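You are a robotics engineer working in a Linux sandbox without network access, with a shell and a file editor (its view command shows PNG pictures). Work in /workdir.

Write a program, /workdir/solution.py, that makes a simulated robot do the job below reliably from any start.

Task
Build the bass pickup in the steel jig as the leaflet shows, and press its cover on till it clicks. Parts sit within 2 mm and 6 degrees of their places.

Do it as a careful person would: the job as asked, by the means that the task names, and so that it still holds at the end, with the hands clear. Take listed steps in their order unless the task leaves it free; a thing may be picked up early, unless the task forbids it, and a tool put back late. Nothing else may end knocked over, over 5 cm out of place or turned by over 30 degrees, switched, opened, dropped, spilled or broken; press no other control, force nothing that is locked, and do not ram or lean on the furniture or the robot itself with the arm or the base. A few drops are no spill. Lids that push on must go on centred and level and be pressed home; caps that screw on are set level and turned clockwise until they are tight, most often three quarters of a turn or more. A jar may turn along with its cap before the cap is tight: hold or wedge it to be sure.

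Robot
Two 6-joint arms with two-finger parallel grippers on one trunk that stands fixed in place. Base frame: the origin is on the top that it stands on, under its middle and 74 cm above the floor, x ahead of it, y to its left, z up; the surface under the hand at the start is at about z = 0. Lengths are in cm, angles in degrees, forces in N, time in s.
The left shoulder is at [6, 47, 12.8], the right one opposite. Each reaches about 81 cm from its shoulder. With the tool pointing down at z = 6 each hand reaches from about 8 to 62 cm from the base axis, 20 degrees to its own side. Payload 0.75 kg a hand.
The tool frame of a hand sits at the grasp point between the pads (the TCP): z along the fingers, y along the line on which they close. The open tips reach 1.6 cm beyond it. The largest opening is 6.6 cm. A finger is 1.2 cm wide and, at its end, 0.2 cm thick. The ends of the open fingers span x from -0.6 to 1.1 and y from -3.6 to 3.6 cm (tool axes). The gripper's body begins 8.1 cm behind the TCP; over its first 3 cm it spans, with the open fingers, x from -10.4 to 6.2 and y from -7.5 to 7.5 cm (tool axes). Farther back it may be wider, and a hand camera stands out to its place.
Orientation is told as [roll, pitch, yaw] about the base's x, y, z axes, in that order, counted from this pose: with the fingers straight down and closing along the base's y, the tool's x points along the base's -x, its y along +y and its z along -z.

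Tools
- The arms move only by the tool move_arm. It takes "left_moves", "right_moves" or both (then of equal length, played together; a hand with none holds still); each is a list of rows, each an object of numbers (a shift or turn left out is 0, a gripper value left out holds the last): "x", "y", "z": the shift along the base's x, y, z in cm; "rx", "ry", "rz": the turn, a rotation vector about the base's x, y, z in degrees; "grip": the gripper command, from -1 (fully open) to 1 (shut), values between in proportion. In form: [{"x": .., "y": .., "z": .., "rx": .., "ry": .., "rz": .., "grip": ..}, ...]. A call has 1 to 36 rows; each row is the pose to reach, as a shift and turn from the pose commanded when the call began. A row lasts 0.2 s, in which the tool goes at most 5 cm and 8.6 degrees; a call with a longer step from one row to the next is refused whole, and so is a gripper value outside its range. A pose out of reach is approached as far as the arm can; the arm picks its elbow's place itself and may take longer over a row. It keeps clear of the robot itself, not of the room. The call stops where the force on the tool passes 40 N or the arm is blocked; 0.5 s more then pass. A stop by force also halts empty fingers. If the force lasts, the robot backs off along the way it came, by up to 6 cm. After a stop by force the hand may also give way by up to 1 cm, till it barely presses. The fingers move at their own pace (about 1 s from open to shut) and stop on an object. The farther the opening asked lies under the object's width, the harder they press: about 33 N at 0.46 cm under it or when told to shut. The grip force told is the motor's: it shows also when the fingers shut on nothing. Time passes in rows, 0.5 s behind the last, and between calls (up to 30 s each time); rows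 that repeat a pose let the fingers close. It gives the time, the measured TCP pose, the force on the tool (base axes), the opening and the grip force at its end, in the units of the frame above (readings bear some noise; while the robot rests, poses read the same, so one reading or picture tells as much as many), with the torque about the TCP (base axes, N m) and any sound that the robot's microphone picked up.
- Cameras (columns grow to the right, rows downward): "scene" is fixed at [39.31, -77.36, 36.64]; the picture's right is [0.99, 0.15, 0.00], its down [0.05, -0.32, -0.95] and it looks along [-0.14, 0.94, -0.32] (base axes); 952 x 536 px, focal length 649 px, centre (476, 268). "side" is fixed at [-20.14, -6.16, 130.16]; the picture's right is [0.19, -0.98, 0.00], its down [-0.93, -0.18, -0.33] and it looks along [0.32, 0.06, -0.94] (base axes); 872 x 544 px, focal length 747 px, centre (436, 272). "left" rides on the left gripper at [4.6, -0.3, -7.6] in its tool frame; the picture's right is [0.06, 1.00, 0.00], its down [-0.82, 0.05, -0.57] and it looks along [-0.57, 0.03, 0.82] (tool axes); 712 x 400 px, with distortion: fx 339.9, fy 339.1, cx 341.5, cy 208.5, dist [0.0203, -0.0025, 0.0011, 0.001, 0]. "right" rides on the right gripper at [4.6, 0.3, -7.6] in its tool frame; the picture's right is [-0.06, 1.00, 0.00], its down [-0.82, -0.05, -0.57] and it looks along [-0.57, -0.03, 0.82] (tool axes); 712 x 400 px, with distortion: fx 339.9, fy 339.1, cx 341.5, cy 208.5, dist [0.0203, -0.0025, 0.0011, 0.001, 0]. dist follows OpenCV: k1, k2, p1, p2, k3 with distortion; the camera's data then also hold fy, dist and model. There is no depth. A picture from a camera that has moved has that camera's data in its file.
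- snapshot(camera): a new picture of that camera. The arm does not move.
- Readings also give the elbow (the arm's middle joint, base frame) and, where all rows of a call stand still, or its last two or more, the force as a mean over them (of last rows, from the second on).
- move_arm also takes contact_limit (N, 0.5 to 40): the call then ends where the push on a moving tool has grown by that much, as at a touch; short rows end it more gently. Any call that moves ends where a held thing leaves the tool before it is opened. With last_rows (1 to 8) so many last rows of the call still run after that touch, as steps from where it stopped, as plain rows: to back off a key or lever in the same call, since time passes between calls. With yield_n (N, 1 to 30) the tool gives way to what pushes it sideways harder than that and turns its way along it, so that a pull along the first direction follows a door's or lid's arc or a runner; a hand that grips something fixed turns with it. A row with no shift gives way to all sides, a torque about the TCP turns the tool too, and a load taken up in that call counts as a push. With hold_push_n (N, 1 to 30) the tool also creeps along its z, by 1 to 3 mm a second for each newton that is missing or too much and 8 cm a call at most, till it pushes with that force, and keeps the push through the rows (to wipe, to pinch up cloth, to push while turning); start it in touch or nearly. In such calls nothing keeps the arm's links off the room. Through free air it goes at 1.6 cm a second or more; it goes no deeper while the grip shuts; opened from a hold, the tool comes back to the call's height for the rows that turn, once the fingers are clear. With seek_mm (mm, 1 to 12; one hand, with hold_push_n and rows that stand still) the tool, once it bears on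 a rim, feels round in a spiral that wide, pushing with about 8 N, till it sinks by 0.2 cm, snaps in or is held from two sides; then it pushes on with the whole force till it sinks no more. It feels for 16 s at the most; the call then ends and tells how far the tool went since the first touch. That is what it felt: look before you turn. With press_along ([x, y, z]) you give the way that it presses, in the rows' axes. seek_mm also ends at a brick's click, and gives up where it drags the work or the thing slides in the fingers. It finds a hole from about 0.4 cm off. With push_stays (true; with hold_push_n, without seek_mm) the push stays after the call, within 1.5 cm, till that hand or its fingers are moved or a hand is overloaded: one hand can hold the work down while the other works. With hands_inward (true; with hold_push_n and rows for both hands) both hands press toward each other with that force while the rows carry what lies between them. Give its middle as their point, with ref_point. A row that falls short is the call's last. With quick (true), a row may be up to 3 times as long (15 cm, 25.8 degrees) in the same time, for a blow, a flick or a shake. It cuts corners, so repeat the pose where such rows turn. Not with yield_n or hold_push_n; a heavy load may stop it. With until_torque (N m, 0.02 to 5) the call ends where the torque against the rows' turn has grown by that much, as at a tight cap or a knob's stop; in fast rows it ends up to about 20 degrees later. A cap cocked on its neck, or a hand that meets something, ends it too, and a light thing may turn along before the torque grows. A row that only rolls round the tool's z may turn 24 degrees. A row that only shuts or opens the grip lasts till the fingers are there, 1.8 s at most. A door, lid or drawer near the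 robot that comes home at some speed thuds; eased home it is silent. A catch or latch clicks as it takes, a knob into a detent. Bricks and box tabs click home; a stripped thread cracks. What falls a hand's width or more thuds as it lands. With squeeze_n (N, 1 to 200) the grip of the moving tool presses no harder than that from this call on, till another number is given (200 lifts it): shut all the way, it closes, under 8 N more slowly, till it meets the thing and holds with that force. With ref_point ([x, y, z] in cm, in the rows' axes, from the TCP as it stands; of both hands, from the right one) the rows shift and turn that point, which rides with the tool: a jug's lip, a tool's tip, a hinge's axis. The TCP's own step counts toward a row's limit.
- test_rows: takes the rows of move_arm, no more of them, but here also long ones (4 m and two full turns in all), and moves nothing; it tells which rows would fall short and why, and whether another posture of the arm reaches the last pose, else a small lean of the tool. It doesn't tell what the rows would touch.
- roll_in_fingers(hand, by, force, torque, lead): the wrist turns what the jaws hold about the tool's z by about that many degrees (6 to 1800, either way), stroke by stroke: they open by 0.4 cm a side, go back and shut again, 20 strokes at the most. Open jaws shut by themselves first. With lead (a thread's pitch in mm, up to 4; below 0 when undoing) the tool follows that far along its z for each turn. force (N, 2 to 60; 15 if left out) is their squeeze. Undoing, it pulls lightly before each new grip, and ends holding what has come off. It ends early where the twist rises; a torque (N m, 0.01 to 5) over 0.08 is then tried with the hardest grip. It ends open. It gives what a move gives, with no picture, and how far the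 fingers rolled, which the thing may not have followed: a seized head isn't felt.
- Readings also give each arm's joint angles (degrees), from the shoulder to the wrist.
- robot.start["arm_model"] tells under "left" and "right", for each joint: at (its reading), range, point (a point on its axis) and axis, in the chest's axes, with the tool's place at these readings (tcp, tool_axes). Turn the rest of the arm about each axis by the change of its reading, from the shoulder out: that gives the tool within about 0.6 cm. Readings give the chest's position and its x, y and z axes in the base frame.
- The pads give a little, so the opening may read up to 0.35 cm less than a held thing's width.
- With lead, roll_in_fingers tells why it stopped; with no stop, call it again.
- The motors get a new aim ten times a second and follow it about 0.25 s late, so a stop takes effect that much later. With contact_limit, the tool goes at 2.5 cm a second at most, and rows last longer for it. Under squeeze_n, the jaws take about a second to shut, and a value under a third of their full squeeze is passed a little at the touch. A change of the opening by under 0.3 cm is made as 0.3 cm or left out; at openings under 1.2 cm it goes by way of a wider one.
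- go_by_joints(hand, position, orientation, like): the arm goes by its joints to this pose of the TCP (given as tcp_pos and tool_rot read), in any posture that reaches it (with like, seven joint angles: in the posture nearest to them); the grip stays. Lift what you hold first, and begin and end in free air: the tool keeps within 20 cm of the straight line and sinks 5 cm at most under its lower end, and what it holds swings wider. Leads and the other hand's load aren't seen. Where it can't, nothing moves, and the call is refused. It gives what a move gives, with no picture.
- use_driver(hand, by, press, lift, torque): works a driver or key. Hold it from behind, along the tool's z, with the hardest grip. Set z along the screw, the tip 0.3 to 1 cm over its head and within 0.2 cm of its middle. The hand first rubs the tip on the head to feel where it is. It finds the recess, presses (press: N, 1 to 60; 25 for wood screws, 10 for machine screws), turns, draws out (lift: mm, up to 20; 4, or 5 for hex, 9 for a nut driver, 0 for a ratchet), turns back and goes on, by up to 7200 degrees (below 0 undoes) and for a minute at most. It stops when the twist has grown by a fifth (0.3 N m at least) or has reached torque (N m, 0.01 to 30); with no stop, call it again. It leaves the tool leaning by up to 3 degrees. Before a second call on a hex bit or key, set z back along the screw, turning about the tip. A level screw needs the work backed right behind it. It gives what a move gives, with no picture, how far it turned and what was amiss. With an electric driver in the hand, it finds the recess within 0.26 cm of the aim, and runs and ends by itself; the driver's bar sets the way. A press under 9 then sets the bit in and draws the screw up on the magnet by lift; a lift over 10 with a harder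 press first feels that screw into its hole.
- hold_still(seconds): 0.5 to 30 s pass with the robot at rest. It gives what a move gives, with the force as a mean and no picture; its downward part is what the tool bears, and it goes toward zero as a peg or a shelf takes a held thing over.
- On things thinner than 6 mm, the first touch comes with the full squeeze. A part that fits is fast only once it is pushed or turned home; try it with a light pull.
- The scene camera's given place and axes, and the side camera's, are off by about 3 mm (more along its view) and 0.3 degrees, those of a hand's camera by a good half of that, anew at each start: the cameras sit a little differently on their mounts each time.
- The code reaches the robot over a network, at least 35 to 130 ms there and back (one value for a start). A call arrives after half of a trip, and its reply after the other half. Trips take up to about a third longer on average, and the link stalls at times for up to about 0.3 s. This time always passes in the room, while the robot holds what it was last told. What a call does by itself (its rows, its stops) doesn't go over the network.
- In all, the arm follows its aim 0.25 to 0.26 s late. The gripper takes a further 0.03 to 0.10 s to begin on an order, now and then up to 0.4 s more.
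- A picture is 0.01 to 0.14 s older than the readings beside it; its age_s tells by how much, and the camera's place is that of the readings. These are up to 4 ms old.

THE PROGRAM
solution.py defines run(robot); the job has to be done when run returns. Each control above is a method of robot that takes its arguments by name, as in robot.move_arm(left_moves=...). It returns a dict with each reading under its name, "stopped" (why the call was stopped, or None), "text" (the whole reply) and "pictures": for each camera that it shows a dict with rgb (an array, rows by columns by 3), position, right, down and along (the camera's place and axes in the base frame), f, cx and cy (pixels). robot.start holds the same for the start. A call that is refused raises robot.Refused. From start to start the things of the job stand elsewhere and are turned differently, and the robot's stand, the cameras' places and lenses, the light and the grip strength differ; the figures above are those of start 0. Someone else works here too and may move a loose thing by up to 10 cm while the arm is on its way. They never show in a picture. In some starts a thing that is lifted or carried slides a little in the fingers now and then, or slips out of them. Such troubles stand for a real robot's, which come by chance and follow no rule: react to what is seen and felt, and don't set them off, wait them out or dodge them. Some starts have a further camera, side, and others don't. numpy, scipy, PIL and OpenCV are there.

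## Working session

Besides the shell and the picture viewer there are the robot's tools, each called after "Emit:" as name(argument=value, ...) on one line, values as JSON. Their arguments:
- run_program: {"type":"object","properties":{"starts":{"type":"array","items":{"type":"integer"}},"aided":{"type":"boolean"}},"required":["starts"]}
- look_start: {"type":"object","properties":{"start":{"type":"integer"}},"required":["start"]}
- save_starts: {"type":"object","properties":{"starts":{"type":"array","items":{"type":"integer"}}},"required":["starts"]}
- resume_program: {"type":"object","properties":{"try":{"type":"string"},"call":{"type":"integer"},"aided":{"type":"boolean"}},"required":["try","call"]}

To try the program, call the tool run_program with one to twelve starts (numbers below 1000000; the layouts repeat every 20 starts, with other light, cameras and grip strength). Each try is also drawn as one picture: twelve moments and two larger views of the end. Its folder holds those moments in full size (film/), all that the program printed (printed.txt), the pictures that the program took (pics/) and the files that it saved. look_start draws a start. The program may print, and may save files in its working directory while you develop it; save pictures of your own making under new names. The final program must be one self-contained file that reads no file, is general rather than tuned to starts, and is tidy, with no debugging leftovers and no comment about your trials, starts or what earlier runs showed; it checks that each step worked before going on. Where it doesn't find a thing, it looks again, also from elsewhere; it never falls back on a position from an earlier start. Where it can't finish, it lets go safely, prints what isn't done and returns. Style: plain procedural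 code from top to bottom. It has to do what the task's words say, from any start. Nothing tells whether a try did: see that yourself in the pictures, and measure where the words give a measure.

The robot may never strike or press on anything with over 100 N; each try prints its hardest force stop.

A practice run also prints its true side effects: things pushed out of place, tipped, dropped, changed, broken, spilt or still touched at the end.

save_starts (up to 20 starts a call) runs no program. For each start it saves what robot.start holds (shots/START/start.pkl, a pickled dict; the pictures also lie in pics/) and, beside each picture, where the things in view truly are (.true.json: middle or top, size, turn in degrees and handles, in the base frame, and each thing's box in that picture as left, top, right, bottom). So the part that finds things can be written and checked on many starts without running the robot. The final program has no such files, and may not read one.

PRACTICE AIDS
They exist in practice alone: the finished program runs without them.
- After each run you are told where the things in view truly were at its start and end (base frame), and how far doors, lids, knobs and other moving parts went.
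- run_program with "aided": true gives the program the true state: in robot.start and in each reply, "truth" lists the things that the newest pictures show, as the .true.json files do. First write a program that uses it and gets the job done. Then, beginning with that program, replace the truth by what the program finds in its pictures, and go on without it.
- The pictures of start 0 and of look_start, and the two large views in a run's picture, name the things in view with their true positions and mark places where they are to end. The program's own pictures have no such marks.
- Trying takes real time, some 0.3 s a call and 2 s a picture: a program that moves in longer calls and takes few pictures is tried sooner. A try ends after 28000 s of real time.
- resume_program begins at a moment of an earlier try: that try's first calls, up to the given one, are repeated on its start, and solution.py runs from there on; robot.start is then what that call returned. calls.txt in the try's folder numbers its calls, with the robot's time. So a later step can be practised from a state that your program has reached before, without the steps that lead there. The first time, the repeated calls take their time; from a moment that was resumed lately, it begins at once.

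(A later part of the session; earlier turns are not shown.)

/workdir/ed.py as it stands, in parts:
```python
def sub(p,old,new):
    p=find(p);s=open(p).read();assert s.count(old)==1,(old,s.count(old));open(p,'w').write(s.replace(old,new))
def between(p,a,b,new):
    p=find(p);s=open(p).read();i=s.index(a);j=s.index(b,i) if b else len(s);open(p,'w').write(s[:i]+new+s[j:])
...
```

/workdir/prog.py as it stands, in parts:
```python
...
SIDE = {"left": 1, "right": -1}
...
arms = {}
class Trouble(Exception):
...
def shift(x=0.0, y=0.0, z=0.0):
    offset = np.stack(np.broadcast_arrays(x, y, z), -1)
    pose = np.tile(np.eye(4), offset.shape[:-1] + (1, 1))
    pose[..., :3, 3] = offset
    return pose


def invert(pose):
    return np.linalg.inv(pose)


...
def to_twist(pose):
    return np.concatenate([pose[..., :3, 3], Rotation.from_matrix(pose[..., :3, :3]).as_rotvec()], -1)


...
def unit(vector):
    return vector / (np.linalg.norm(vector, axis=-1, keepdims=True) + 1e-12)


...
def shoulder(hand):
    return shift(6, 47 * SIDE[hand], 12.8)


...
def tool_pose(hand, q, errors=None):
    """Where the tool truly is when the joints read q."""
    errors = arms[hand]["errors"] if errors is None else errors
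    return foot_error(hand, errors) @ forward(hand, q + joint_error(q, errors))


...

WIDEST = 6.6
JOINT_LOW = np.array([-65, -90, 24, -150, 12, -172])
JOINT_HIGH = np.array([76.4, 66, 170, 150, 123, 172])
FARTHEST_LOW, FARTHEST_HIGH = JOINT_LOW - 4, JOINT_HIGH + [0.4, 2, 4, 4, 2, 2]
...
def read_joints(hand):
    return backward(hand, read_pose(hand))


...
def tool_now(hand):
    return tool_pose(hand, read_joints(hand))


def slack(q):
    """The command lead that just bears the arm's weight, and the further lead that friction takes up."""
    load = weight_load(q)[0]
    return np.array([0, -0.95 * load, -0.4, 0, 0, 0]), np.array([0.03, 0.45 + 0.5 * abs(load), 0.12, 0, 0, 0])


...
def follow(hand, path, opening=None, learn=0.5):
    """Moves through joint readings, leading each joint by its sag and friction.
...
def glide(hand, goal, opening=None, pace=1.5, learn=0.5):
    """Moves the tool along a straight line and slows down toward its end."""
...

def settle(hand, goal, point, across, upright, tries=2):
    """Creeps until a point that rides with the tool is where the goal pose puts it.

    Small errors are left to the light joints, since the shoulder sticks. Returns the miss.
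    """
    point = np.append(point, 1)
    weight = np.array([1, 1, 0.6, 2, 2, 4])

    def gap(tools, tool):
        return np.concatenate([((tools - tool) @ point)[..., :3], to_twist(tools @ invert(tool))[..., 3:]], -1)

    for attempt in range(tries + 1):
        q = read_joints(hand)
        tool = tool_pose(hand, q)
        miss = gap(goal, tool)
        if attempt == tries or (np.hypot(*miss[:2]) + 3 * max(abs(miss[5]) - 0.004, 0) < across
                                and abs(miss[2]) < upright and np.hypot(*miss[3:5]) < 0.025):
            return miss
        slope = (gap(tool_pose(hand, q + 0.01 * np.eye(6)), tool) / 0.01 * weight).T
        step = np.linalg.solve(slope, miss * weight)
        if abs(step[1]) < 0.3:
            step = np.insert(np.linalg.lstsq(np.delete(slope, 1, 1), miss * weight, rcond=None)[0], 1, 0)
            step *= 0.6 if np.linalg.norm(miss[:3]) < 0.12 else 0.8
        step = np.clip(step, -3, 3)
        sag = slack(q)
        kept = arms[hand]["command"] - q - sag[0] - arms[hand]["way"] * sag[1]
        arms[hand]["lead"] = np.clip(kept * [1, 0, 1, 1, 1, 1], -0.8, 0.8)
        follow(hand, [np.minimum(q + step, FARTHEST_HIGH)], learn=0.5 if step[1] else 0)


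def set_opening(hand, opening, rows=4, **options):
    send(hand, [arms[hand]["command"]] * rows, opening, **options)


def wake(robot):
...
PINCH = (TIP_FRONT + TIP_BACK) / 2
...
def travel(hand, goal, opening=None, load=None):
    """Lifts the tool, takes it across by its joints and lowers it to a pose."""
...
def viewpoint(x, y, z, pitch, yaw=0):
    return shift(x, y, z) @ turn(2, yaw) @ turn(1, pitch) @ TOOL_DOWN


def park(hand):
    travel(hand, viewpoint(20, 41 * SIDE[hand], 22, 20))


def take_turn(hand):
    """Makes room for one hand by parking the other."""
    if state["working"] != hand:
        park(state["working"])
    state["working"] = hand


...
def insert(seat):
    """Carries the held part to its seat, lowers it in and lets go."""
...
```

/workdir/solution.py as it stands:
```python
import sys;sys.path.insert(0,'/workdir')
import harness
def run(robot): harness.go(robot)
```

```bash
cd /workdir; cat harness.py lg.py lf.sh ed.py build.py t51.py
```

```text
"dev only: logs what prog does"
import sys,time,pickle,copy,traceback,builtins;sys.path.insert(0,'/workdir')
import numpy as np,prog,cv2
cv2.setNumThreads(1)
class Cap(BaseException): pass
LIM={'t0':time.time(),'troubles':0,'max':12,'real':2700}
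np.set_printoptions(suppress=True,precision=2,linewidth=200)
LOG=[];CALLS=[0];LINES=[];TRUTH=[[]]
NAME={'plate':'base plate','bar':'ferrite bar','coil':'wound coil','pole':'pole piece','lying pole':'pole piece','cover':'pickup cover'}
def say(*a):
    l='%4.0f #%d v%d '%(prog.state['reply']['time'],CALLS[0],len(LOG)-1)+' '.join(str(x) for x in a)
    open('log.txt','a').write(l+'\n')
def snap_state(): return copy.deepcopy(({k:v for k,v in prog.state.items() if k not in('robot','reply')},prog.arms))
def wrap(name,after=None,before=None):
    if not hasattr(prog,name): return
    f=getattr(prog,name)
    def g(*a,**k):
        if before: before(*a,**k)
        try: r=f(*a,**k)
        except prog.Trouble as e:
            if not getattr(e,'said',0): say('TROUBLE in',name,e);e.said=1;LIM['troubles']+=name!='plan_grasp'
            raise
        if after: after(r,*a,**k)
        return r
    setattr(prog,name,g)
class Proxy:
    def __init__(s,r): s.r=r;s.start=r.start;s.Refused=r.Refused
    def __getattr__(s,n):
        f=getattr(s.r,n)
        def g(**k):
            if LIM['troubles']>LIM['max'] or time.time()-LIM['t0']>LIM['real']: raise Cap()
            CALLS[0]+=1;r=f(**k)
            if n=='snapshot':
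                h=k['camera'];p=dict(r['pictures'][h]);import cv2
                p['png']=cv2.imencode('.png',p.pop('rgb'),[cv2.IMWRITE_PNG_COMPRESSION,1])[1];TRUTH[0]=r.get('truth') or []
                LOG.append(dict(hand=h,pic=p,q=prog.read_joints(h) if h in prog.SIDE else 0,opening=prog.read_opening(h) if h in prog.SIDE else 0,state=snap_state(),fits=[],truth=r.get('truth'),call=CALLS[0],by=sys._getframe(2).f_code.co_name))
            elif 'hold_push_n' in k: say('PUSH',k['hold_push_n'],r.get('heard'),r['stopped'],r['left_force'],r['right_force'])
            elif n=='move_arm' and ('short' in r['text'] or 'reach' in r['text']): say('SHORT',[l for l in r['text'].split('\n') if 'short' in l or 'reach' in l],[prog.read_joints(h).round(0) for h in prog.SIDE if h+'_moves' in k],[prog.read_pose(h)[:3,3] for h in prog.SIDE if h+'_moves' in k])
            elif r.get('stopped') or r.get('heard'):
                say('REPLY',n,r.get('stopped'),r.get('heard'))
            return r
        return g
def tw(T):
    t=prog.to_twist(T);return 'mm %s deg %s'%(np.round(t[:3]*10,1),np.round(np.degrees(t[3:]),1))
def tr(kind,pose):
    T=TRUTH[0]['things'] if isinstance(TRUTH[0],dict) else TRUTH[0]
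    m=prog.apply(pose,[[0,0,0.9 if kind=='plate' else prog.SIZE[kind][2]/2]])[0]
    T=[t for t in T if t.get('name')==NAME[kind]]
    if not T: return ''
    t=min(T,key=lambda t:np.linalg.norm(m-t['centre']));return '| est-true %s tilt %.0f/%s'%(np.round(m-t['centre'],1),prog.tilt(pose),t.get('tilt'))
def setup():
    best={};P=prog;S=prog.state
    def mer(r,m): best.setdefault('l',[]).append((r,m['share'],m['count']))
    wrap('merit',mer)
    def b():
        m=max(best.get('l',[(0,0,0)]));return 'sh %.2f/%d'%m[1:]
    def clr(*a,**k): best.clear()
    def keep(tag,shape,pose): LOG[-1]['fits'].append((tag,shape,pose))
    N={}
    def work(r,v,*a): keep('work',P.work_model(['jig']+S['built']),r);N['work']='work %s off %s %s'%(np.round((P.invert(P.work_pose())@P.camera_pose(v)@r)[:3,3]*10,1),np.round(S['offset'][:2,3]*10,1),b())
    wrap('see_work',work,clr)
    def h0(v,*a): clr();N['g']=S['held'][2]
    def held(r,v,*a):
        h,k,g=S['held'];keep('held',P.HELD_POLE if k=='pole' else P.MODELS[k],P.invert(g@P.camera_mount(h)))
        say('   held',tw(N['g']@P.invert(g)),b(),'pinch',P.apply(g,[P.PINCH])[0],'w',v['opening'])
    wrap('see_held',held,h0)
    wrap('take_aim',lambda r,*a:say('  aim side %.2f h %.2f'%r[1:],N['work'],tr(S['held'][1],P.tool_now(S['held'][0])@P.invert(S['held'][2])),'F',S['reply'][S['held'][0]+'_force']))
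    wrap('see_again',lambda r,v,t:(keep('again',t['kind'],P.invert(P.camera_pose(v))@t['pose']),say('  again %.2f'%r,t['kind'],P.middle_of(t),b(),tr(t['kind'],t['pose']))),clr)
    wrap('settle',lambda r,*a,**k:say('   settle mm',np.round(r[:3]*10,1),np.round(np.degrees(r[3:]),1)))
    wrap('pick_up',lambda r,t,*a:say(' picked',S['held'][0],'w',P.read_opening(S['held'][0]),'pinch',P.apply(S['held'][2],[P.PINCH])[0],'axis',S['held'][2][:3,2],'q',P.read_joints(S['held'][0]).round(0)))
    wrap('release_height',lambda r,*a:say('   lift %.2f'%r))
    wrap('clear_place',lambda r,h,k,*a:say(' place',k,r[:2,3],round(P.heading(r))))
    wrap('see_seated',lambda r,v,k,s:(r is not None and keep('insp',k,LOG[-1]['fits'][-1][2]@s@r),say(' seated',k,None if r is None else tw(r),b(),tr(k,P.work_pose()@s@(np.eye(4) if r is None else r)))))
    wrap('holds_pole',lambda r,v,s:say(' hole',s[:2,3],r))
    wrap('review',lambda r,k:say(' reviewed',k,[n for kk,n in S['built'] if kk==k]))
    wrap('lower',lambda r,*a:say('  lowered',r))
    def check(k='press',n=0):
        say('PART',k,n);pickle.dump(snap_state(),open('ck_%d.pkl'%CALLS[0],'wb'))
    wrap('fit_part',None,check);wrap('press_cover',lambda r:say('clicked',r),check)
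    def things(): return ' '.join('%s%s%.2f'%(t['kind'][:2],np.round(P.middle_of(t),1),t['merit']) for t in S['things'])
    wrap('survey',lambda r:say('survey jig',S['jig'],'leaflet',np.round(S['leaflet'],1),[(p[:2,3],round(P.heading(p)),h) for p,h in S['boards']],[len(P.arms[h]['jig sightings']) for h in P.SIDE],things()))
    wrap('look_about',lambda r,p:say(' looked about',p,things()))
    wrap('search',lambda r,*a:say(' searched',a,things()))
    for n in ('insert','glide','travel','send','plan_grasp','approach','inspect','put_down'): wrap(n)
def go(robot,body=None):
    setup();t=time.time()
    try: (body or prog.run)(Proxy(robot))
    except Cap: print('CAPPED',LIM['troubles'])
    except Exception: print(traceback.format_exc()[-900:])
    pickle.dump(LOG,open('log.pkl','wb'))
    print('end t',prog.state['reply']['time'],'real',round(time.time()-t),'built',len(prog.state['built']),'calls',CALLS[0],'pics',len(LOG))

def resume(robot,path):
    st,ar=pickle.load(open(path,'rb'));prog.state.clear();prog.state.update(st,robot=robot,reply=robot.start);prog.arms.clear();prog.arms.update(ar)
    for h in ar: ar[h].setdefault('refused',[])
import sys;sys.path.insert(0,'/workdir')
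import pickle,glob,cv2,numpy as np,prog
from dbg import *
def getlog(run,s): return pickle.load(open(glob.glob(f'/workdir/runs/{int(run):03d}_start{s}')[0]+'/log.pkl','rb'))
def restore(e):
    import copy
    st,ar=copy.deepcopy(e['state']);prog.state.clear();prog.state.update(st);prog.arms.clear();prog.arms.update(ar)
    for h in ar: ar[h].setdefault('refused',[])
def view(e,keepstate=False):
    if not keepstate: restore(e)
    h=e['hand'];q=e['q'] if 'q' in e else prog.backward(h,prog.picture_pose(e['pic'])@prog.invert(prog.arms[h]['mount']))
    keep=prog.read_joints,prog.read_opening;prog.read_joints=lambda h:q;prog.read_opening=lambda h:e['opening']
    v=prog.make_view(h,dict(e['pic'],rgb=cv2.imdecode(e['pic']['png'],1)));prog.read_joints,prog.read_opening=keep
    return v
def shp(s): return prog.MODELS[s] if isinstance(s,str) else s
if __name__=='__main__':
    # lg.py RUN START SCALE[:x0:y0:x1:y1] k...
    L=getlog(sys.argv[1],sys.argv[2]);ks=[int(k) for k in sys.argv[4:]];a=sys.argv[3].split(':');sc=float(a[0])
    x0,y0,x1,y1=[int(int(v)*sc) for v in (a[1:] or (0,0,712,400))]
    ims=[draw(view(L[k]),[(shp(f[1]),f[2]) for f in L[k]['fits']],scale=sc,pad=None)[y0:y1,x0:x1] for k in ks]
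    mont(ims,max(1,int(1600/(x1-x0))),'/workdir/tmp/v.png',1,ks)
#!/bin/bash
# lf.sh RUN START FROM_T TO_T
awk -v a=$3 -v b=$4 '$1>=a && $1<=b' runs/$(printf %03d $1)_start$2/log.txt | grep -v "lift" | sed 's/off \[[^]]*\]//; s/  */ /g; s/est-true/e-t/' | cut -c1-${W:-175}
def sub(p,old,new):
    p=find(p);s=open(p).read();assert s.count(old)==1,(old,s.count(old));open(p,'w').write(s.replace(old,new))
def between(p,a,b,new):
    p=find(p);s=open(p).read();i=s.index(a);j=s.index(b,i) if b else len(s);open(p,'w').write(s[:i]+new+s[j:])
def find(n):
    import glob;return glob.glob(f'/workdir/parts/p{n}_*.py')[0]
import glob
open('/workdir/prog.py','w').write(''.join(open(f).read() for f in sorted(glob.glob('/workdir/parts/p*.py'))).rstrip()+'\n')
from lg import *
from prog import *
import re
np.set_printoptions(suppress=True,precision=2,linewidth=200)
rows=[]
for f in sorted(glob.glob('runs/03[23]*/log.txt')):
    run,s=int(f[5:8]),int(f[14:-8]);T=open(f).read().split('\n');L=getlog(run,s)
    for i,l in enumerate(T):
        if 'lift' in l and 'aim side' in T[i-1] and any('aim' in x for x in T[i+1:i+3]):
            k=int(l.split()[2][1:]);a,b=L[k],L[k+1]
            if b['call']-a['call']!=2: continue
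            restore(b);h,kind,g=state['held'];nxt=[x for x in T[i+1:i+3] if 'aim' in x][0]
            side0,h0=map(float,re.search(r'side (\S+) h (\S+)',T[i-1]).groups());side1,h1=map(float,re.search(r'side (\S+) h (\S+)',nxt).groups())
            p0,p1=[(tool_pose(h,e['q'])@invert(g)) for e in (a,b)]
            d=(p1-p0)[:3,3];r=unit(np.append(p0[:2,3]-shoulder(h)[:2,3],0));t=np.cross([0,0,1],r)
            want=joints_for(h,shift(z=d[2])@tool_pose(h,a['q']))-a['q']
            rows.append((run,s,k,kind,h,side0,side1,h0,h1,d@r,d@t,a['q'],want,b['q']-a['q']-want,a['state'][1][h]['way'],a['state'][1][h]['lead'],b['state'][1][h]['way']))
    del L
pickle.dump(rows,open('tmp/drift.pkl','wb'))
A=np.array([r[5:11] for r in rows]);print(len(A),'side after',np.percentile(A[:,1],[50,75,90,95]),'radial',A[:,4].mean(),A[:,4].std(),'tang',A[:,5].mean(),A[:,5].std())
for r in rows:
    if r[6]>0.19: print(r[1],r[2],r[3],r[4][0],'%.2f>%.2f h%.2f rad %.2f tan %.2f'%(r[5],r[6],r[8],r[9],r[10]),r[11].round(0)[:3],'want',r[12][[1,2,4]],'err',r[13],'way',r[14][[0,2,4]])
```

```bash
cd /workdir; cp solution.py dev_wrapper.py; cp -r parts parts_c8; python3 build.py; cp prog.py solution.py; wc solution.py
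```

```text
 1774 11162 85065 solution.py
```

Emit:
run_program(starts=[1,9])

```text
start 1: the program ran to its end; ended at 847 s after 440 calls; force stops 0; side effects: none; picture: runs/034_start1/film.png
truly, at the start (base frame, cm): base plate middle [35.4, 33.1, 1.8], turned 113.0 degrees; ferrite bar middle [17.9, 28.8, 2.0], turned -95.0 degrees; wound coil middle [26.7, 20.9, 1.6], turned 157.0 degrees; ferrite bar middle [22.5, 28.4, 2.0], turned -95.0 degrees; wound coil middle [23.3, 36.8, 1.6], turned -26.0 degrees; pole piece middle [19.9, -8.0, 1.8], turned -95.0 degrees; pole piece middle [11.1, -21.6, 0.9], turned 111.0 degrees; pole piece middle [19.6, -24.3, 0.9], turned -69.0 degrees; pole piece middle [19.4, -10.5, 1.8], turned -78.0 degrees; pole piece middle [27.4, -19.3, 1.8], turned 25.0 degrees; pole piece middle [26.8, -7.2, 1.8], turned 146.0 degrees; pole piece middle [21.8, -20.4, 1.8], turned 143.0 degrees; pole piece middle [36.0, -4.6, 1.8], turned -51.0 degrees; pickup cover middle [38.5, -20.1, 1.9], turned -34.0 degrees; leaflet middle [52.6, 12.9, 13.3], turned -90.0 degrees; coil board middle [27.7, 28.0, 0.8], turned -95.0 degrees
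truly, at the end (base frame, cm): base plate middle [25.0, 8.0, 2.6], turned -90.0 degrees; ferrite bar middle [26.2, 8.0, 2.4], turned 90.0 degrees; wound coil middle [26.2, 7.9, 3.5], turned 90.0 degrees; ferrite bar middle [23.9, 8.0, 2.4], turned -91.0 degrees; wound coil middle [23.9, 7.9, 3.5], turned 90.0 degrees; pole piece middle [23.9, 8.8, 3.7], turned 178.0 degrees; pole piece middle [26.1, 10.6, 3.7], turned 32.0 degrees; pole piece middle [23.9, 10.6, 3.7], turned -155.0 degrees; pole piece middle [23.9, 7.0, 3.7], turned 119.0 degrees; pole piece middle [26.2, 5.2, 3.7], turned -63.0 degrees; pole piece middle [26.2, 7.0, 3.7], turned 57.0 degrees; pole piece middle [23.9, 5.2, 3.7], turned 59.0 degrees; pole piece middle [26.2, 8.8, 3.7], turned -145.0 degrees; pickup cover middle [25.0, 8.0, 3.2], turned 90.0 degrees; coil board middle [27.7, 28.0, 0.8], turned -95.0 degrees; pole board middle [27.0, -12.5, 0.7], turned -90.0 degrees
The pickup is built and its cover has clicked home.

start 9: the program ran to its end; ended at 741 s after 398 calls; force stops 0; side effects: none; picture: runs/034_start9/film.png
truly, at the start (base frame, cm): base plate middle [32.2, 25.3, 1.8], turned -4.0 degrees; ferrite bar middle [17.2, 18.5, 2.0], turned -90.0 degrees; wound coil middle [21.3, 28.0, 1.1], turned 0.0 degrees; ferrite bar middle [21.8, 18.5, 2.0], turned -90.0 degrees; wound coil middle [18.2, 11.0, 1.6], turned 25.0 degrees; pole piece middle [28.0, -12.9, 0.9], turned 77.0 degrees; pole piece middle [11.3, -20.7, 0.9], turned -59.0 degrees; pole piece middle [10.6, -25.1, 0.9], turned -22.0 degrees; pole piece middle [20.0, -35.1, 0.9], turned 32.0 degrees; pole piece middle [40.3, -14.2, 0.9], turned -160.0 degrees; pole piece middle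 [29.5, -29.7, 1.8], turned 11.0 degrees; pole piece middle [25.6, -30.2, 1.8], turned -87.0 degrees; pole piece middle [38.6, -28.5, 1.8], turned 141.0 degrees; pickup cover middle [29.9, -20.4, 2.1], turned -70.0 degrees; pole board middle [27.0, -22.5, 0.7], turned -90.0 degrees; leaflet middle [52.5, -2.0, 13.3], turned -90.0 degrees
truly, at the end (base frame, cm): base plate middle [25.0, -2.0, 2.6], turned 90.0 degrees; ferrite bar middle [26.2, -1.9, 2.4], turned -90.0 degrees; wound coil middle [23.9, -2.0, 3.5], turned 90.0 degrees; ferrite bar middle [23.9, -2.0, 2.4], turned -90.0 degrees; wound coil middle [26.2, -1.9, 3.5], turned 90.0 degrees; pole piece middle [23.9, -1.1, 3.7], turned 83.0 degrees; pole piece middle [26.1, 0.8, 3.7], turned 29.0 degrees; pole piece middle [26.2, -1.1, 3.7], turned 55.0 degrees; pole piece middle [26.2, -2.9, 3.7], turned 80.0 degrees; pole piece middle [23.8, 0.7, 3.7], turned 115.0 degrees; pole piece middle [23.9, -2.9, 3.7], turned 101.0 degrees; pole piece middle [23.9, -4.7, 3.7], turned 0.0 degrees; pole piece middle [26.2, -4.7, 3.7], turned 154.0 degrees; pickup cover middle [25.0, -2.0, 3.2], turned -90.0 degrees; pole board middle [27.0, -22.5, 0.7], turned -90.0 degrees; coil board middle [27.0, 18.5, 0.8], turned -90.0 degrees
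The pickup is built and its cover has clicked home.
```

```bash
cd /workdir; cp dev_wrapper.py solution.py; python3 t51.py 2>&1 | head -50; python3 t52.py 2>&1 | tail -30; cat t52.py
```

```text
282 side after [0.07 0.13 0.24 0.28] radial 0.055785241275525636 0.11743368492482657 tang -0.0003520178225109933 0.05530597262085691
13 57 coil l 0.04>0.24 h0.73 rad 0.19 tan 0.04 [ 74.  10. 110.] want [ 0.38  0.33 -0.7 ] err [ 0.04 -0.02  0.1  -0.2  -0.65  0.18] way [-1. -1. -1.]
13 64 pole r 0.04>inf h1.11 rad 0.12 tan -0.05 [73. 30. 81.] want [ 0.44  0.51 -0.87] err [-0.14 -0.    0.14  0.42 -0.43 -0.17] way [-1. -1.  1.]
13 69 pole r 0.03>0.24 h1.33 rad 0.24 tan -0.08 [73. 30. 81.] want [ 0.32  0.38 -0.63] err [-0.11  0.21 -0.25  0.27 -0.28 -0.2 ] way [-1. -1.  1.]
13 120 pole r 0.05>0.25 h1.30 rad 0.23 tan 0.07 [74. 30. 84.] want [ 0.43  0.36 -0.69] err [ 0.29  0.14 -0.16 -0.5  -0.64  1.17] way [ 1. -1. -1.]
16 82 pole r 0.07>0.28 h1.33 rad 0.24 tan -0.05 [72. 24. 91.] want [ 0.38  0.34 -0.62] err [-0.15  0.16 -0.06  0.6  -0.42 -0.64] way [-1. -1. -1.]
16 85 pole r 0.06>0.34 h1.36 rad 0.32 tan 0.05 [72. 24. 91.] want [ 0.36  0.33 -0.6 ] err [-0.07  0.17 -0.    0.86 -0.68 -1.09] way [-1. -1.  1.]
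16 91 pole l 0.06>0.23 h1.30 rad 0.30 tan -0.01 [ 74.  16. 100.] want [ 0.4   0.4  -0.78] err [ 0.03  0.25 -0.3   0.1  -0.36 -0.04] way [ 1. -1. -1.]
16 100 pole l 0.01>0.29 h1.25 rad 0.28 tan 0.06 [ 70.   7. 119.] want [ 0.57  0.35 -0.77] err [-0.24  0.36 -0.23  1.29 -0.21 -1.85] way [-1. -1. -1.]
16 104 pole l 0.07>0.39 h1.25 rad 0.37 tan 0.13 [ 70.   7. 119.] want [ 0.62  0.38 -0.82] err [ 0.02  0.44 -0.51 -0.09 -0.38  0.45] way [-1. -1. -1.]
16 107 pole l 0.02>0.25 h1.26 rad 0.24 tan -0.03 [ 70.   7. 119.] want [ 0.5   0.31 -0.67] err [ 0.09  0.29 -0.32  0.19 -0.18 -0.08] way [-1. -1.  1.]
16 149 cover l 0.09>0.26 h2.25 rad 0.30 tan 0.01 [ 75.   8. 111.] want [ 0.19  0.18 -0.36] err [-0.15  0.13  0.09  0.5  -0.94 -0.52] way [-1. -1.  1.]
16 154 cover l 0.09>0.21 h1.76 rad -0.18 tan -0.18 [ 75.   8. 112.] want [ 0.81  0.73 -1.53] err [ 0.05  0.02 -0.22  0.36  0.84 -0.51] way [-1.  1. -1.]
16 162 cover l 0.07>0.21 h0.91 rad 0.27 tan -0.02 [ 75.  10. 112.] want [ 0.42  0.34 -0.76] err [-0.06  0.22 -0.14  0.32 -0.53 -0.3 ] way [ 1. -1. -1.]
6 50 coil l 0.08>0.38 h0.74 rad 0.29 tan -0.05 [ 75.  17. 103.] want [ 0.37  0.28 -0.63] err [-0.4   0.17  0.16  2.11 -0.9  -2.02] way [-1. -1.  1.]
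8 67 pole l 0.07>0.30 h1.28 rad 0.21 tan -0.14 [55. 18. 97.] want [ 0.41  0.43 -0.83] err [ 0.06  0.17 -0.17  0.39 -0.3  -0.05] way [ 1. -1.  1.]
8 87 pole l 0.11>inf h0.69 rad -0.03 tan -0.15 [ 52.  13. 107.] want [ 0.89  0.72 -1.51] err [ 0.12  0.1  -0.22  0.01  0.42  0.17] way [ 1. -1.  1.]
8 150 cover r 0.07>0.25 h2.29 rad 0.19 tan 0.11 [63. 44. 52.] want [ 0.09  0.41 -0.5 ] err [ 0.15 -0.37  0.82 -0.08 -1.29 -0.2 ] way [ 1. -1.  1.]
21 75 pole r 0.10>0.29 h1.35 rad 0.19 tan 0.05 [69. 45. 48.] want [ 0.16  0.95 -1.11] err [-0.06 -0.41  0.86  0.3  -1.29 -0.34] way [-1. -1.  1.]
24 58 pole l 0.05>0.24 h1.16 rad 0.22 tan -0.04 [72. 24. 86.] want [ 0.39  0.51 -0.9 ] err [-0.03  0.15 -0.2   0.22 -0.3  -0.03] way [-1. -1.  1.]
24 73 pole r 0.05>0.24 h1.31 rad 0.31 tan -0.04 [74. 30. 76.] want [ 0.29  0.48 -0.77] err [-0.12  0.03  0.04  0.21 -0.85 -0.29] way [-1. -1.  1.]
24 90 pole r 0.01>0.35 h1.33 rad 0.37 tan 0.00 [ 67.  17. 101.] want [ 0.29  0.25 -0.53] err [ 0.11  0.11  0.16  0.13 -1.32 -0.2 ] way [ 1. -1.  1.]
25 71 pole r 0.10>0.24 h1.28 rad 0.17 tan -0.05 [64. 35. 69.] want [ 0.26  0.51 -0.77] err [-0.01  0.13 -0.24 -0.11 -0.16 -0.06] way [-1. -1. -1.]
30 91 pole r 0.01>0.24 h1.32 rad 0.18 tan 0.04 [56. 44. 53.] want [ 0.19  0.64 -0.82] err [-0.01 -0.28  0.66  0.25 -1.11  0.07] way [-1. -1. -1.]
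30 111 pole r 0.05>0.26 h1.29 rad 0.20 tan -0.10 [57. 46. 51.] want [ 0.14  0.41 -0.54] err [ 0.14 -0.06  0.18 -0.59 -0.81  0.37] way [ 1.  1. -1.]
30 123 pole l 0.03>0.20 h1.20 rad 0.27 tan 0.01 [48. 22. 90.] want [ 0.41  0.49 -0.89] err [-0.08  0.04  0.01  0.24 -0.69 -0.08] way [ 1.  1. -1.]
31 52 coil l 0.06>0.56 h0.72 rad 0.52 tan 0.10 [ 57.  19. 100.] want [ 0.35  0.27 -0.59] err [ 0.48  0.02  0.32 -1.13 -2.24  1.1 ] way [ 1. -1.  1.]
31 99 pole r 0.06>0.22 h1.19 rad 0.23 tan -0.01 [59. 29. 80.] want [ 0.43  0.6  -1.01] err [-0.01  0.06  0.    0.11 -0.62  0.38] way [-1.  1. -1.]
32 74 pole r 0.07>0.26 h1.33 rad 0.22 tan -0.01 [69. 30. 76.] want [ 0.34  0.56 -0.9 ] err [-0.19 -0.01  0.09  0.47 -0.67 -0.5 ] way [-1. -1.  1.]
32 77 pole r 0.02>0.23 h1.32 rad 0.22 tan -0.01 [69. 30. 77.] want [ 0.35  0.56 -0.91] err [-0.12  0.42 -0.72  0.27  0.28 -0.23] way [-1.  1. -1.]
32 87 pole r 0.07>0.28 h1.28 rad 0.24 tan -0.06 [69. 29. 80.] want [ 0.25  0.33 -0.57] err [ 0.06 -0.04  0.2  -0.24 -0.92  0.19] way [ 1. -1. -1.]
32 109 pole r 0.04>0.34 h1.37 rad 0.37 tan -0.06 [66. 31. 74.] want [ 0.29  0.49 -0.78] err [ 0.07  0.32 -0.5  -0.29 -0.39  0.6 ] way [ 1.  1. -1.]
32 135 pole r 0.08>0.26 h1.33 rad 0.25 tan 0.03 [68. 39. 61.] want [ 0.21  0.54 -0.75] err [ 0.16 -0.01  0.09 -0.3  -0.74  0.26] way [-1.  1. -1.]
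34 34 plate l 0.09>0.34 h0.33 rad 0.25 tan -0.02 [56. 20. 98.] want [ 0.29  0.22 -0.5 ] err [ 0.04  0.01 -0.02 -0.04 -0.65  0.27] way [-1. -1.  1.]
34 79 pole l 0.10>0.23 h1.15 rad 0.19 tan 0.06 [ 51.   9. 113.] want [ 0.7   0.51 -1.12] err [-0.08  0.33 -0.48  0.01  0.22 -0.4 ] way [-1. -1.  1.]
34 83 pole l 0.02>0.20 h1.15 rad 0.21 tan 0.04 [ 51.   9. 113.] want [ 0.6   0.43 -0.94] err [ 0.03  0.12 -0.06  0.1  -0.51  0.03] way [-1. -1.  1.]
34 94 pole l 0.07>0.27 h1.23 rad 0.22 tan 0.08 [ 52.   9. 110.] want [ 0.45  0.39 -0.81] err [-0.41  0.29 -0.28  0.87 -0.06 -1.56] way [-1. -1.  1.]
34 97 pole l 0.10>0.35 h1.19 rad 0.30 tan 0.04 [ 52.   9. 110.] want [ 0.68  0.6  -1.25] err [-0.3   0.38 -0.41  0.74 -0.1  -1.06] way [-1. -1.  1.]
35 47 bar l 0.08>0.28 h0.59 rad 0.14 tan -0.05 [61. 22. 95.] want [ 0.23  0.2  -0.43] err [ 0.19 -0.83  1.4  -0.29 -2.27  0.07] way [-1.  1.  1.]
37 58 pole r 0.09>0.28 h1.25 rad 0.25 tan 0.01 [72. 25. 85.] want [ 0.37  0.5  -0.87] err [-0.01 -0.07  0.2   0.12 -0.89 -0.03] way [-1. -1.  1.]
37 61 pole r 0.03>0.25 h1.25 rad 0.25 tan -0.01 [72. 25. 85.] want [ 0.38  0.51 -0.89] err [-0.04 -0.05  0.17  0.14 -0.85 -0.27] way [-1. -1. -1.]
37 105 pole r 0.09>0.53 h1.42 rad 0.54 tan -0.00 [69. 24. 91.] want [ 0.18  0.17 -0.34] err [ 0.18  0.12  0.26 -0.08 -1.97  0.25] way [ 1. -1. -1.]
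032_start13 r110:0.1 r117:-0.0 r111:0.1 l63:0.1 r140:0.2 r123:0.1 r142:0.0 r127:0.0
032_start16 r137:0.1 r100:-0.0 r140:0.1 l59:-0.0 l58:-0.1 l48:0.0 l55:0.0 r146:0.1 r150:0.0 r145:0.0
032_start6 l59:-0.1 r99:0.1 r133:0.1 r58:-0.1 r144:0.1 r149:0.1 r150:-0.1 r113:0.1 r142:0.1
032_start8 l57:0.1 l56:0.0 l52:0.0 r114:0.2 r139:0.2 r109:0.1 r79:0.0 r81:0.2
033_start20 r90:0.1 r110:0.2 r90:0.1 r100:-0.0 r76:0.1 r144:-0.1 r128:0.1 r136:0.0
033_start21 r112:0.1 r88:0.2 r122:0.1 r93:0.1 r99:0.1 r132:0.1 r55:0.1 r134:0.1
033_start22 l56:0.0 r87:0.1 r118:-0.0 r66:0.1 r114:0.0 r119:-0.0 r127:-0.0 r141:-0.0
033_start24 l52:-0.2 l54:0.0 r126:-0.0 r147:-0.1 r138:0.1 r104:0.0 r130:-0.0 r70:0.0
033_start25 r109:0.0 r113:0.2 r93:0.0 r132:-0.0 r141:0.1 r143:0.2 r143:0.2 r90:0.0
033_start30 r80:0.1 r59:0.0 r84:0.1 r120:-0.0 r132:0.1 r123:0.1 r89:0.2 l73:-0.1
033_start31 l58:-0.1 l51:-0.1 l55:0.0 r106:0.2 r125:0.1 r133:0.1 r128:-0.0 r136:0.0
033_start32 r121:0.2 r131:0.0 r128:0.1 r117:0.2 r108:0.1 r85:0.2 r105:0.1 r53:-0.0
033_start34 l54:-0.3 l47:0.0 l42:-0.3 l45:-0.4 l55:-0.0 l59:-0.0 l48:-0.2 l83:-0.1
033_start35 
033_start37 r125:0.0 r118:-0.1 r105:0.0 r128:-0.1 r144:0.2 r120:0.1 r143:0.1 r55:0.0
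033_start38 r127:0.1 r107:-0.0 r143:0.1 r138:0.1 r149:0.0 r90:0.1 r92:0.1 r113:0.1
import glob,re,numpy as np
for f in sorted(glob.glob('runs/03[23]*/log.txt')):
    L=open(f).read().split('\n');kind=None;out=[]
    for i,l in enumerate(L):
        if 'PART' in l: kind=l.split()[-2]
        if 'picked' in l and kind=='pole' and i+2<len(L) and 'aim' in L[i+2]:
            m=re.search(r'work \[(.*?)\].*est-true \[(.*?)\]',L[i+2]);q=re.search(r' q \[(.*?)\]',l).group(1).split()
            out.append('%s%d:%.1f'%(l.split()[4][0],float(q[2]),float(m.group(2).split()[2])-float(m.group(1).split()[2])/10))
    print(f[5:-8],' '.join(out))
```

View /workdir/runs/033_start24/film.png

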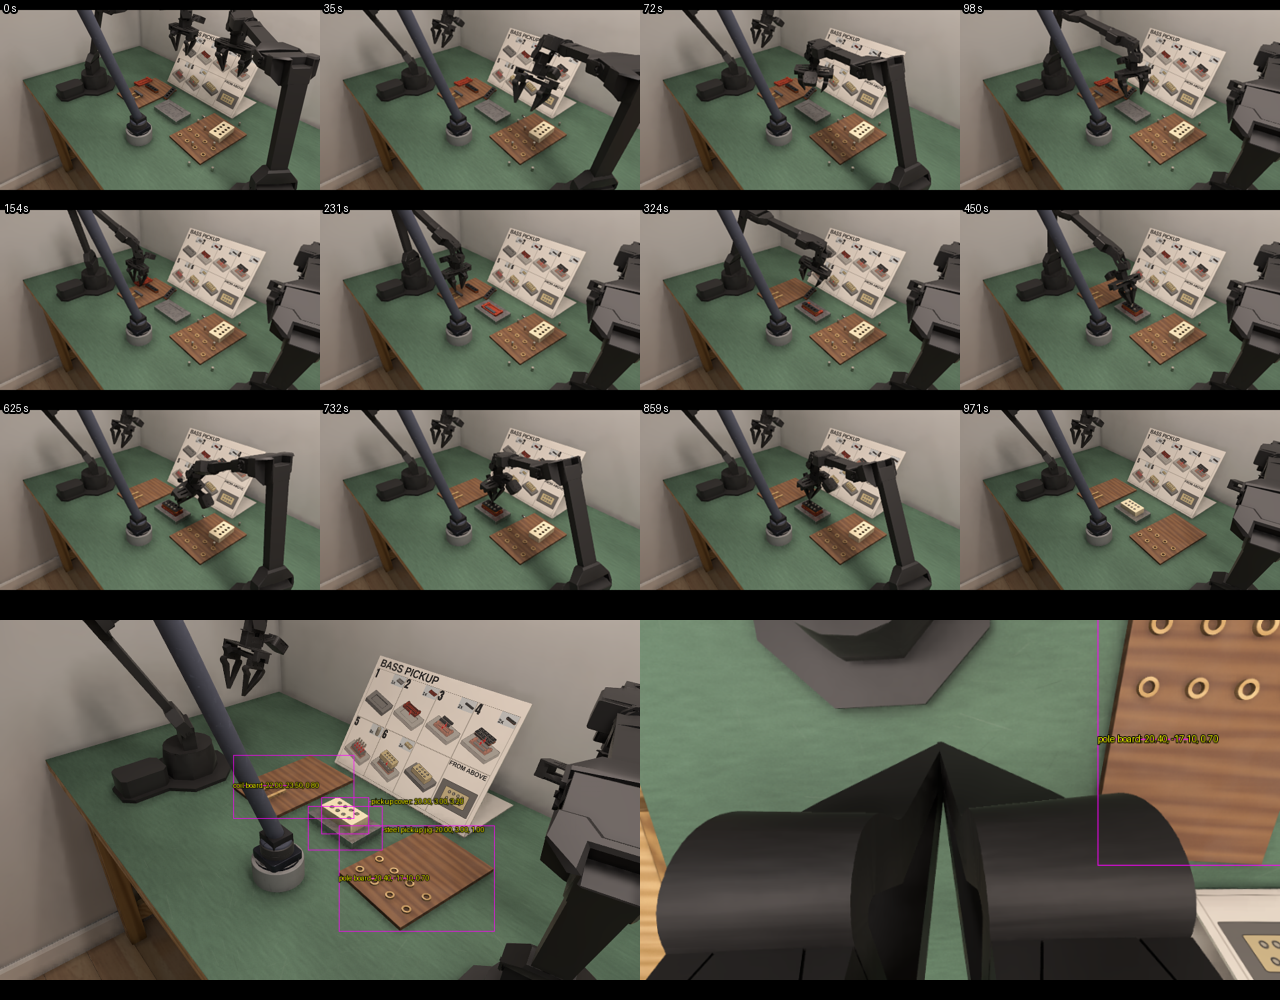

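```bash
cd /workdir; cat > e5.py <<'EOF'
from ed import *
between(2,'def settle(','def set_opening','''def gap(tools, tool, point):
    """How far a point that rides with the tool, and the tool's turn, are from where other poses put them."""
    return np.concatenate([((tools - tool) @ np.append(point, 1))[..., :3], to_twist(tools @ invert(tool))[..., 3:]], -1)


def joint_step(hand, goal, point, still=()):
    """The turns of all but some still joints that bring a point of the tool to where the goal pose puts it."""
    q, weight = read_joints(hand), np.array([1, 1, 0.6, 2, 2, 4])
    tool, moves = tool_pose(hand, q), np.delete(np.eye(6), still, 0)
    slope = gap(tool_pose(hand, q + 0.01 * moves), tool, point) / 0.01 * weight
    return np.linalg.lstsq(slope.T, gap(goal, tool, point) * weight, rcond=None)[0] @ moves


def creep(hand, step, rows=1, learn=0):
    """Turns the joints by a small step, keeping the lead that they have now."""
    q, arm = read_joints(hand), arms[hand]
    sag, friction = slack(q)
    arm["lead"] = np.clip((arm["command"] - q - sag - arm["way"] * friction) * [1, 0, 1, 1, 1, 1], -0.8, 0.8)
    follow(hand, np.minimum(np.linspace(q, q + step, rows + 1)[1:], FARTHEST_HIGH), learn=learn)


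def settle(hand, goal, point, across, upright, tries=2):
    """Creeps until a point that rides with the tool is where the goal pose puts it.

    Small errors are left to the light joints, since the shoulder sticks. Returns the miss.
    """
    for attempt in range(tries + 1):
        miss = gap(goal, tool_now(hand), point)
        if attempt == tries or (np.hypot(*miss[:2]) + 3 * max(abs(miss[5]) - 0.004, 0) < across
                                and abs(miss[2]) < upright and np.hypot(*miss[3:5]) < 0.025):
            return miss
        step = joint_step(hand, goal, point)
        if abs(step[SHOULDER]) < 0.3:
            step = joint_step(hand, goal, point, [SHOULDER]) * (0.6 if np.linalg.norm(miss[:3]) < 0.12 else 0.8)
        creep(hand, np.clip(step, -3, 3), learn=0.5 if step[SHOULDER] else 0)


def dip(hand, goal, point):
    """Lowers a point of the tool a little way with the elbow held still, whose lag would swing it aside."""
    depth = -gap(goal, tool_now(hand), point)[2]
    creep(hand, joint_step(hand, goal, point, [ELBOW]), int(abs(depth) / 0.25) + 1)


''')
sub(2,'WIDEST = 6.6\n','WIDEST = 6.6\nSHOULDER, ELBOW = 1, 2\n')
EOF
python3 e5.py; python3 build.py
cat > x_dip.py <<'EOF'
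import sys,pickle;sys.path.insert(0,'/workdir')
import numpy as np,prog
from prog import *
def body(robot):
    wake(robot);rng=np.random.default_rng(1);out=[]
    for h in SIDE: park(h)
    pt=PINCH+[0,0,1.25]
    for h,x,y in (('right',30,3),('right',20,3),('right',33,9),('left',24,3)):
        take_turn(h)
        for rep in range(4):
          for m in 'ABCD':
            for d in (0.45,0.9):
                goal=viewpoint(x+rng.uniform(-1,1),y+rng.uniform(-2,2),7.5,8,0)@shift(*-PINCH)
                travel(h,shift(rng.uniform(-1,1),0,1.0)@goal) if (rep==0 and m=='A' and d<.5) else glide(h,shift(rng.uniform(-1,1),0,1.0)@goal)
                glide(h,goal,pace=0.5);settle(h,goal,pt,0.06,0.22)
                t0=tool_now(h);q0=read_joints(h);g=shift(z=-d)@t0;way=arms[h]['way'].copy()
                if m=='A': glide(h,g,pace=0.3,learn=0)
                elif m=='B': dip(h,g,pt)
                elif m=='C':
                    s=joint_step(h,g,pt,[ELBOW]);s=s*[0,1,0,0,0,0];creep(h,s,int(d/.25)+1)
                    g=tool_pose(h,q0+s)
                elif m=='D': creep(h,joint_step(h,g,pt,[ELBOW]),int(d/.1)+1)
                e=-gap(g,tool_now(h),pt);r=unit(np.append(t0[:2,3]-shoulder(h)[:2,3],0));t=np.cross([0,0,1],r)
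                out.append((h,x,m,d,e[:3]@r,e[:3]@t,e[2],q0,read_joints(h)-q0,joint_step(h,g,pt),way))
    pickle.dump(out,open('dip.pkl','wb'))
EOF
cat > solution.py <<'EOF'
import sys;sys.path.insert(0,'/workdir')
import x_dip
def run(robot): x_dip.body(robot)
EOF
```

```text
(no output)
```

Emit:
run_program(starts=[0,17], aided=true)

```text
start 0: the program crashed; ended at 16 s after 6 calls; force stops 0; side effects: none; picture: runs/035_start0/film.png
truly, at the start (base frame, cm): base plate middle [40.8, 23.5, 1.8], turned -90.0 degrees; ferrite bar middle [22.2, 23.5, 2.0], turned -90.0 degrees; wound coil middle [37.5, 13.8, 1.2], turned 6.0 degrees; ferrite bar middle [26.8, 23.5, 2.0], turned -90.0 degrees; wound coil middle [22.9, 32.6, 1.5], turned -70.0 degrees; pole piece middle [40.9, -21.9, 1.8], turned 163.0 degrees; pole piece middle [17.4, -20.8, 0.9], turned 127.0 degrees; pole piece middle [16.8, -24.7, 0.9], turned 5.0 degrees; pole piece middle [18.6, -32.4, 0.9], turned 89.0 degrees; pole piece middle [42.5, -15.5, 1.8], turned -98.0 degrees; pole piece middle [35.4, -20.3, 1.8], turned 56.0 degrees; pole piece middle [34.4, -25.7, 1.8], turned -50.0 degrees; pole piece middle [34.0, -13.7, 1.8], turned -93.0 degrees; pickup cover middle [42.7, -8.5, 2.0], turned -91.0 degrees; pole board middle [32.8, -17.5, 0.7], turned -90.0 degrees; steel pickup jig middle [30.0, 3.0, 1.0], turned -90.0 degrees
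truly, at the end (base frame, cm): base plate middle [40.8, 23.5, 1.8], turned -90.0 degrees; ferrite bar middle [22.2, 23.5, 2.0], turned -90.0 degrees; wound coil middle [37.5, 13.8, 1.2], turned 6.0 degrees; ferrite bar middle [26.8, 23.5, 2.0], turned -90.0 degrees; wound coil middle [22.9, 32.6, 1.5], turned -70.0 degrees; pole piece middle [40.9, -21.9, 1.8], turned 163.0 degrees; pole piece middle [17.4, -20.8, 0.9], turned 127.0 degrees; pole piece middle [16.8, -24.7, 0.9], turned 5.0 degrees; pole piece middle [18.6, -32.4, 0.9], turned 89.0 degrees; pole piece middle [42.5, -15.5, 1.8], turned -98.0 degrees; pole piece middle [35.4, -20.3, 1.8], turned 56.0 degrees; pole piece middle [34.4, -25.7, 1.8], turned -50.0 degrees; pole piece middle [34.0, -13.7, 1.8], turned -93.0 degrees; pickup cover middle [42.7, -8.5, 2.0], turned -91.0 degrees; steel pickup jig middle [30.0, 3.0, 1.0], turned -90.0 degrees; pole board middle [32.8, -17.5, 0.7], turned -90.0 degrees
Traceback (most recent call last):
  File "solution.py", line 3, in run
    def run(robot): x_dip.body(robot)
                    ~~~~~~~~~~^^^^^^^
  File "/workdir/x_dip.py", line 15, in body
    glide(h,goal,pace=0.5);settle(h,goal,pt,0.06,0.22)
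    ~~~~~^^^^^^^^^^^^^^^^^
  File "/workdir/prog.py", line 308, in glide
    raise Trouble("the %s arm cannot reach there" % hand)
prog.Trouble: the right arm cannot reach there

start 17: the program crashed; ended at 15 s after 6 calls; force stops 0; side effects: none; picture: runs/035_start17/film.png
truly, at the start (base frame, cm): base plate middle [30.4, 28.3, 1.8], turned 95.0 degrees; ferrite bar middle [12.2, 23.5, 2.0], turned -90.0 degrees; wound coil middle [18.1, 31.9, 1.6], turned -173.0 degrees; ferrite bar middle [16.8, 23.5, 2.0], turned -90.0 degrees; wound coil middle [32.3, 15.4, 1.6], turned 41.0 degrees; pole piece middle [21.2, -17.9, 1.8], turned 80.0 degrees; pole piece middle [7.6, -32.4, 0.9], turned -136.0 degrees; pole piece middle [14.4, -30.0, 0.9], turned -173.0 degrees; pole piece middle [15.2, -20.0, 1.8], turned -50.0 degrees; pole piece middle [20.6, -8.0, 0.5], turned -1.0 degrees; pole piece middle [22.9, -23.4, 1.8], turned -163.0 degrees; pole piece middle [30.8, -19.9, 1.8], turned -25.0 degrees; pole piece middle [8.5, -14.1, 0.9], turned -36.0 degrees; pickup cover middle [28.6, -12.6, 2.1], turned 150.0 degrees; leaflet middle [47.5, 3.0, 13.3], turned -90.0 degrees; pole board middle [22.0, -17.5, 0.7], turned -90.0 degrees
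truly, at the end (base frame, cm): base plate middle [30.4, 28.3, 1.8], turned 95.0 degrees; ferrite bar middle [12.2, 23.5, 2.0], turned -90.0 degrees; wound coil middle [18.1, 31.9, 1.6], turned -173.0 degrees; ferrite bar middle [16.8, 23.5, 2.0], turned -90.0 degrees; wound coil middle [32.3, 15.4, 1.6], turned 41.0 degrees; pole piece middle [21.2, -17.9, 1.8], turned 80.0 degrees; pole piece middle [7.6, -32.4, 0.9], turned -136.0 degrees; pole piece middle [14.4, -30.0, 0.9], turned -173.0 degrees; pole piece middle [15.2, -20.0, 1.8], turned -50.0 degrees; pole piece middle [20.6, -8.0, 0.5], turned -1.0 degrees; pole piece middle [22.9, -23.4, 1.8], turned -163.0 degrees; pole piece middle [30.8, -19.9, 1.8], turned -25.0 degrees; pole piece middle [8.5, -14.1, 0.9], turned -36.0 degrees; pickup cover middle [28.6, -12.6, 2.1], turned 150.0 degrees; steel pickup jig middle [20.0, 3.0, 1.0], turned -90.0 degrees; leaflet middle [47.5, 3.0, 13.3], turned -90.0 degrees
Traceback (most recent call last):
  File "solution.py", line 3, in run
    def run(robot): x_dip.body(robot)
                    ~~~~~~~~~~^^^^^^^
  File "/workdir/x_dip.py", line 15, in body
    glide(h,goal,pace=0.5);settle(h,goal,pt,0.06,0.22)
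    ~~~~~^^^^^^^^^^^^^^^^^
  File "/workdir/prog.py", line 308, in glide
    raise Trouble("the %s arm cannot reach there" % hand)
prog.Trouble: the right arm cannot reach there
```

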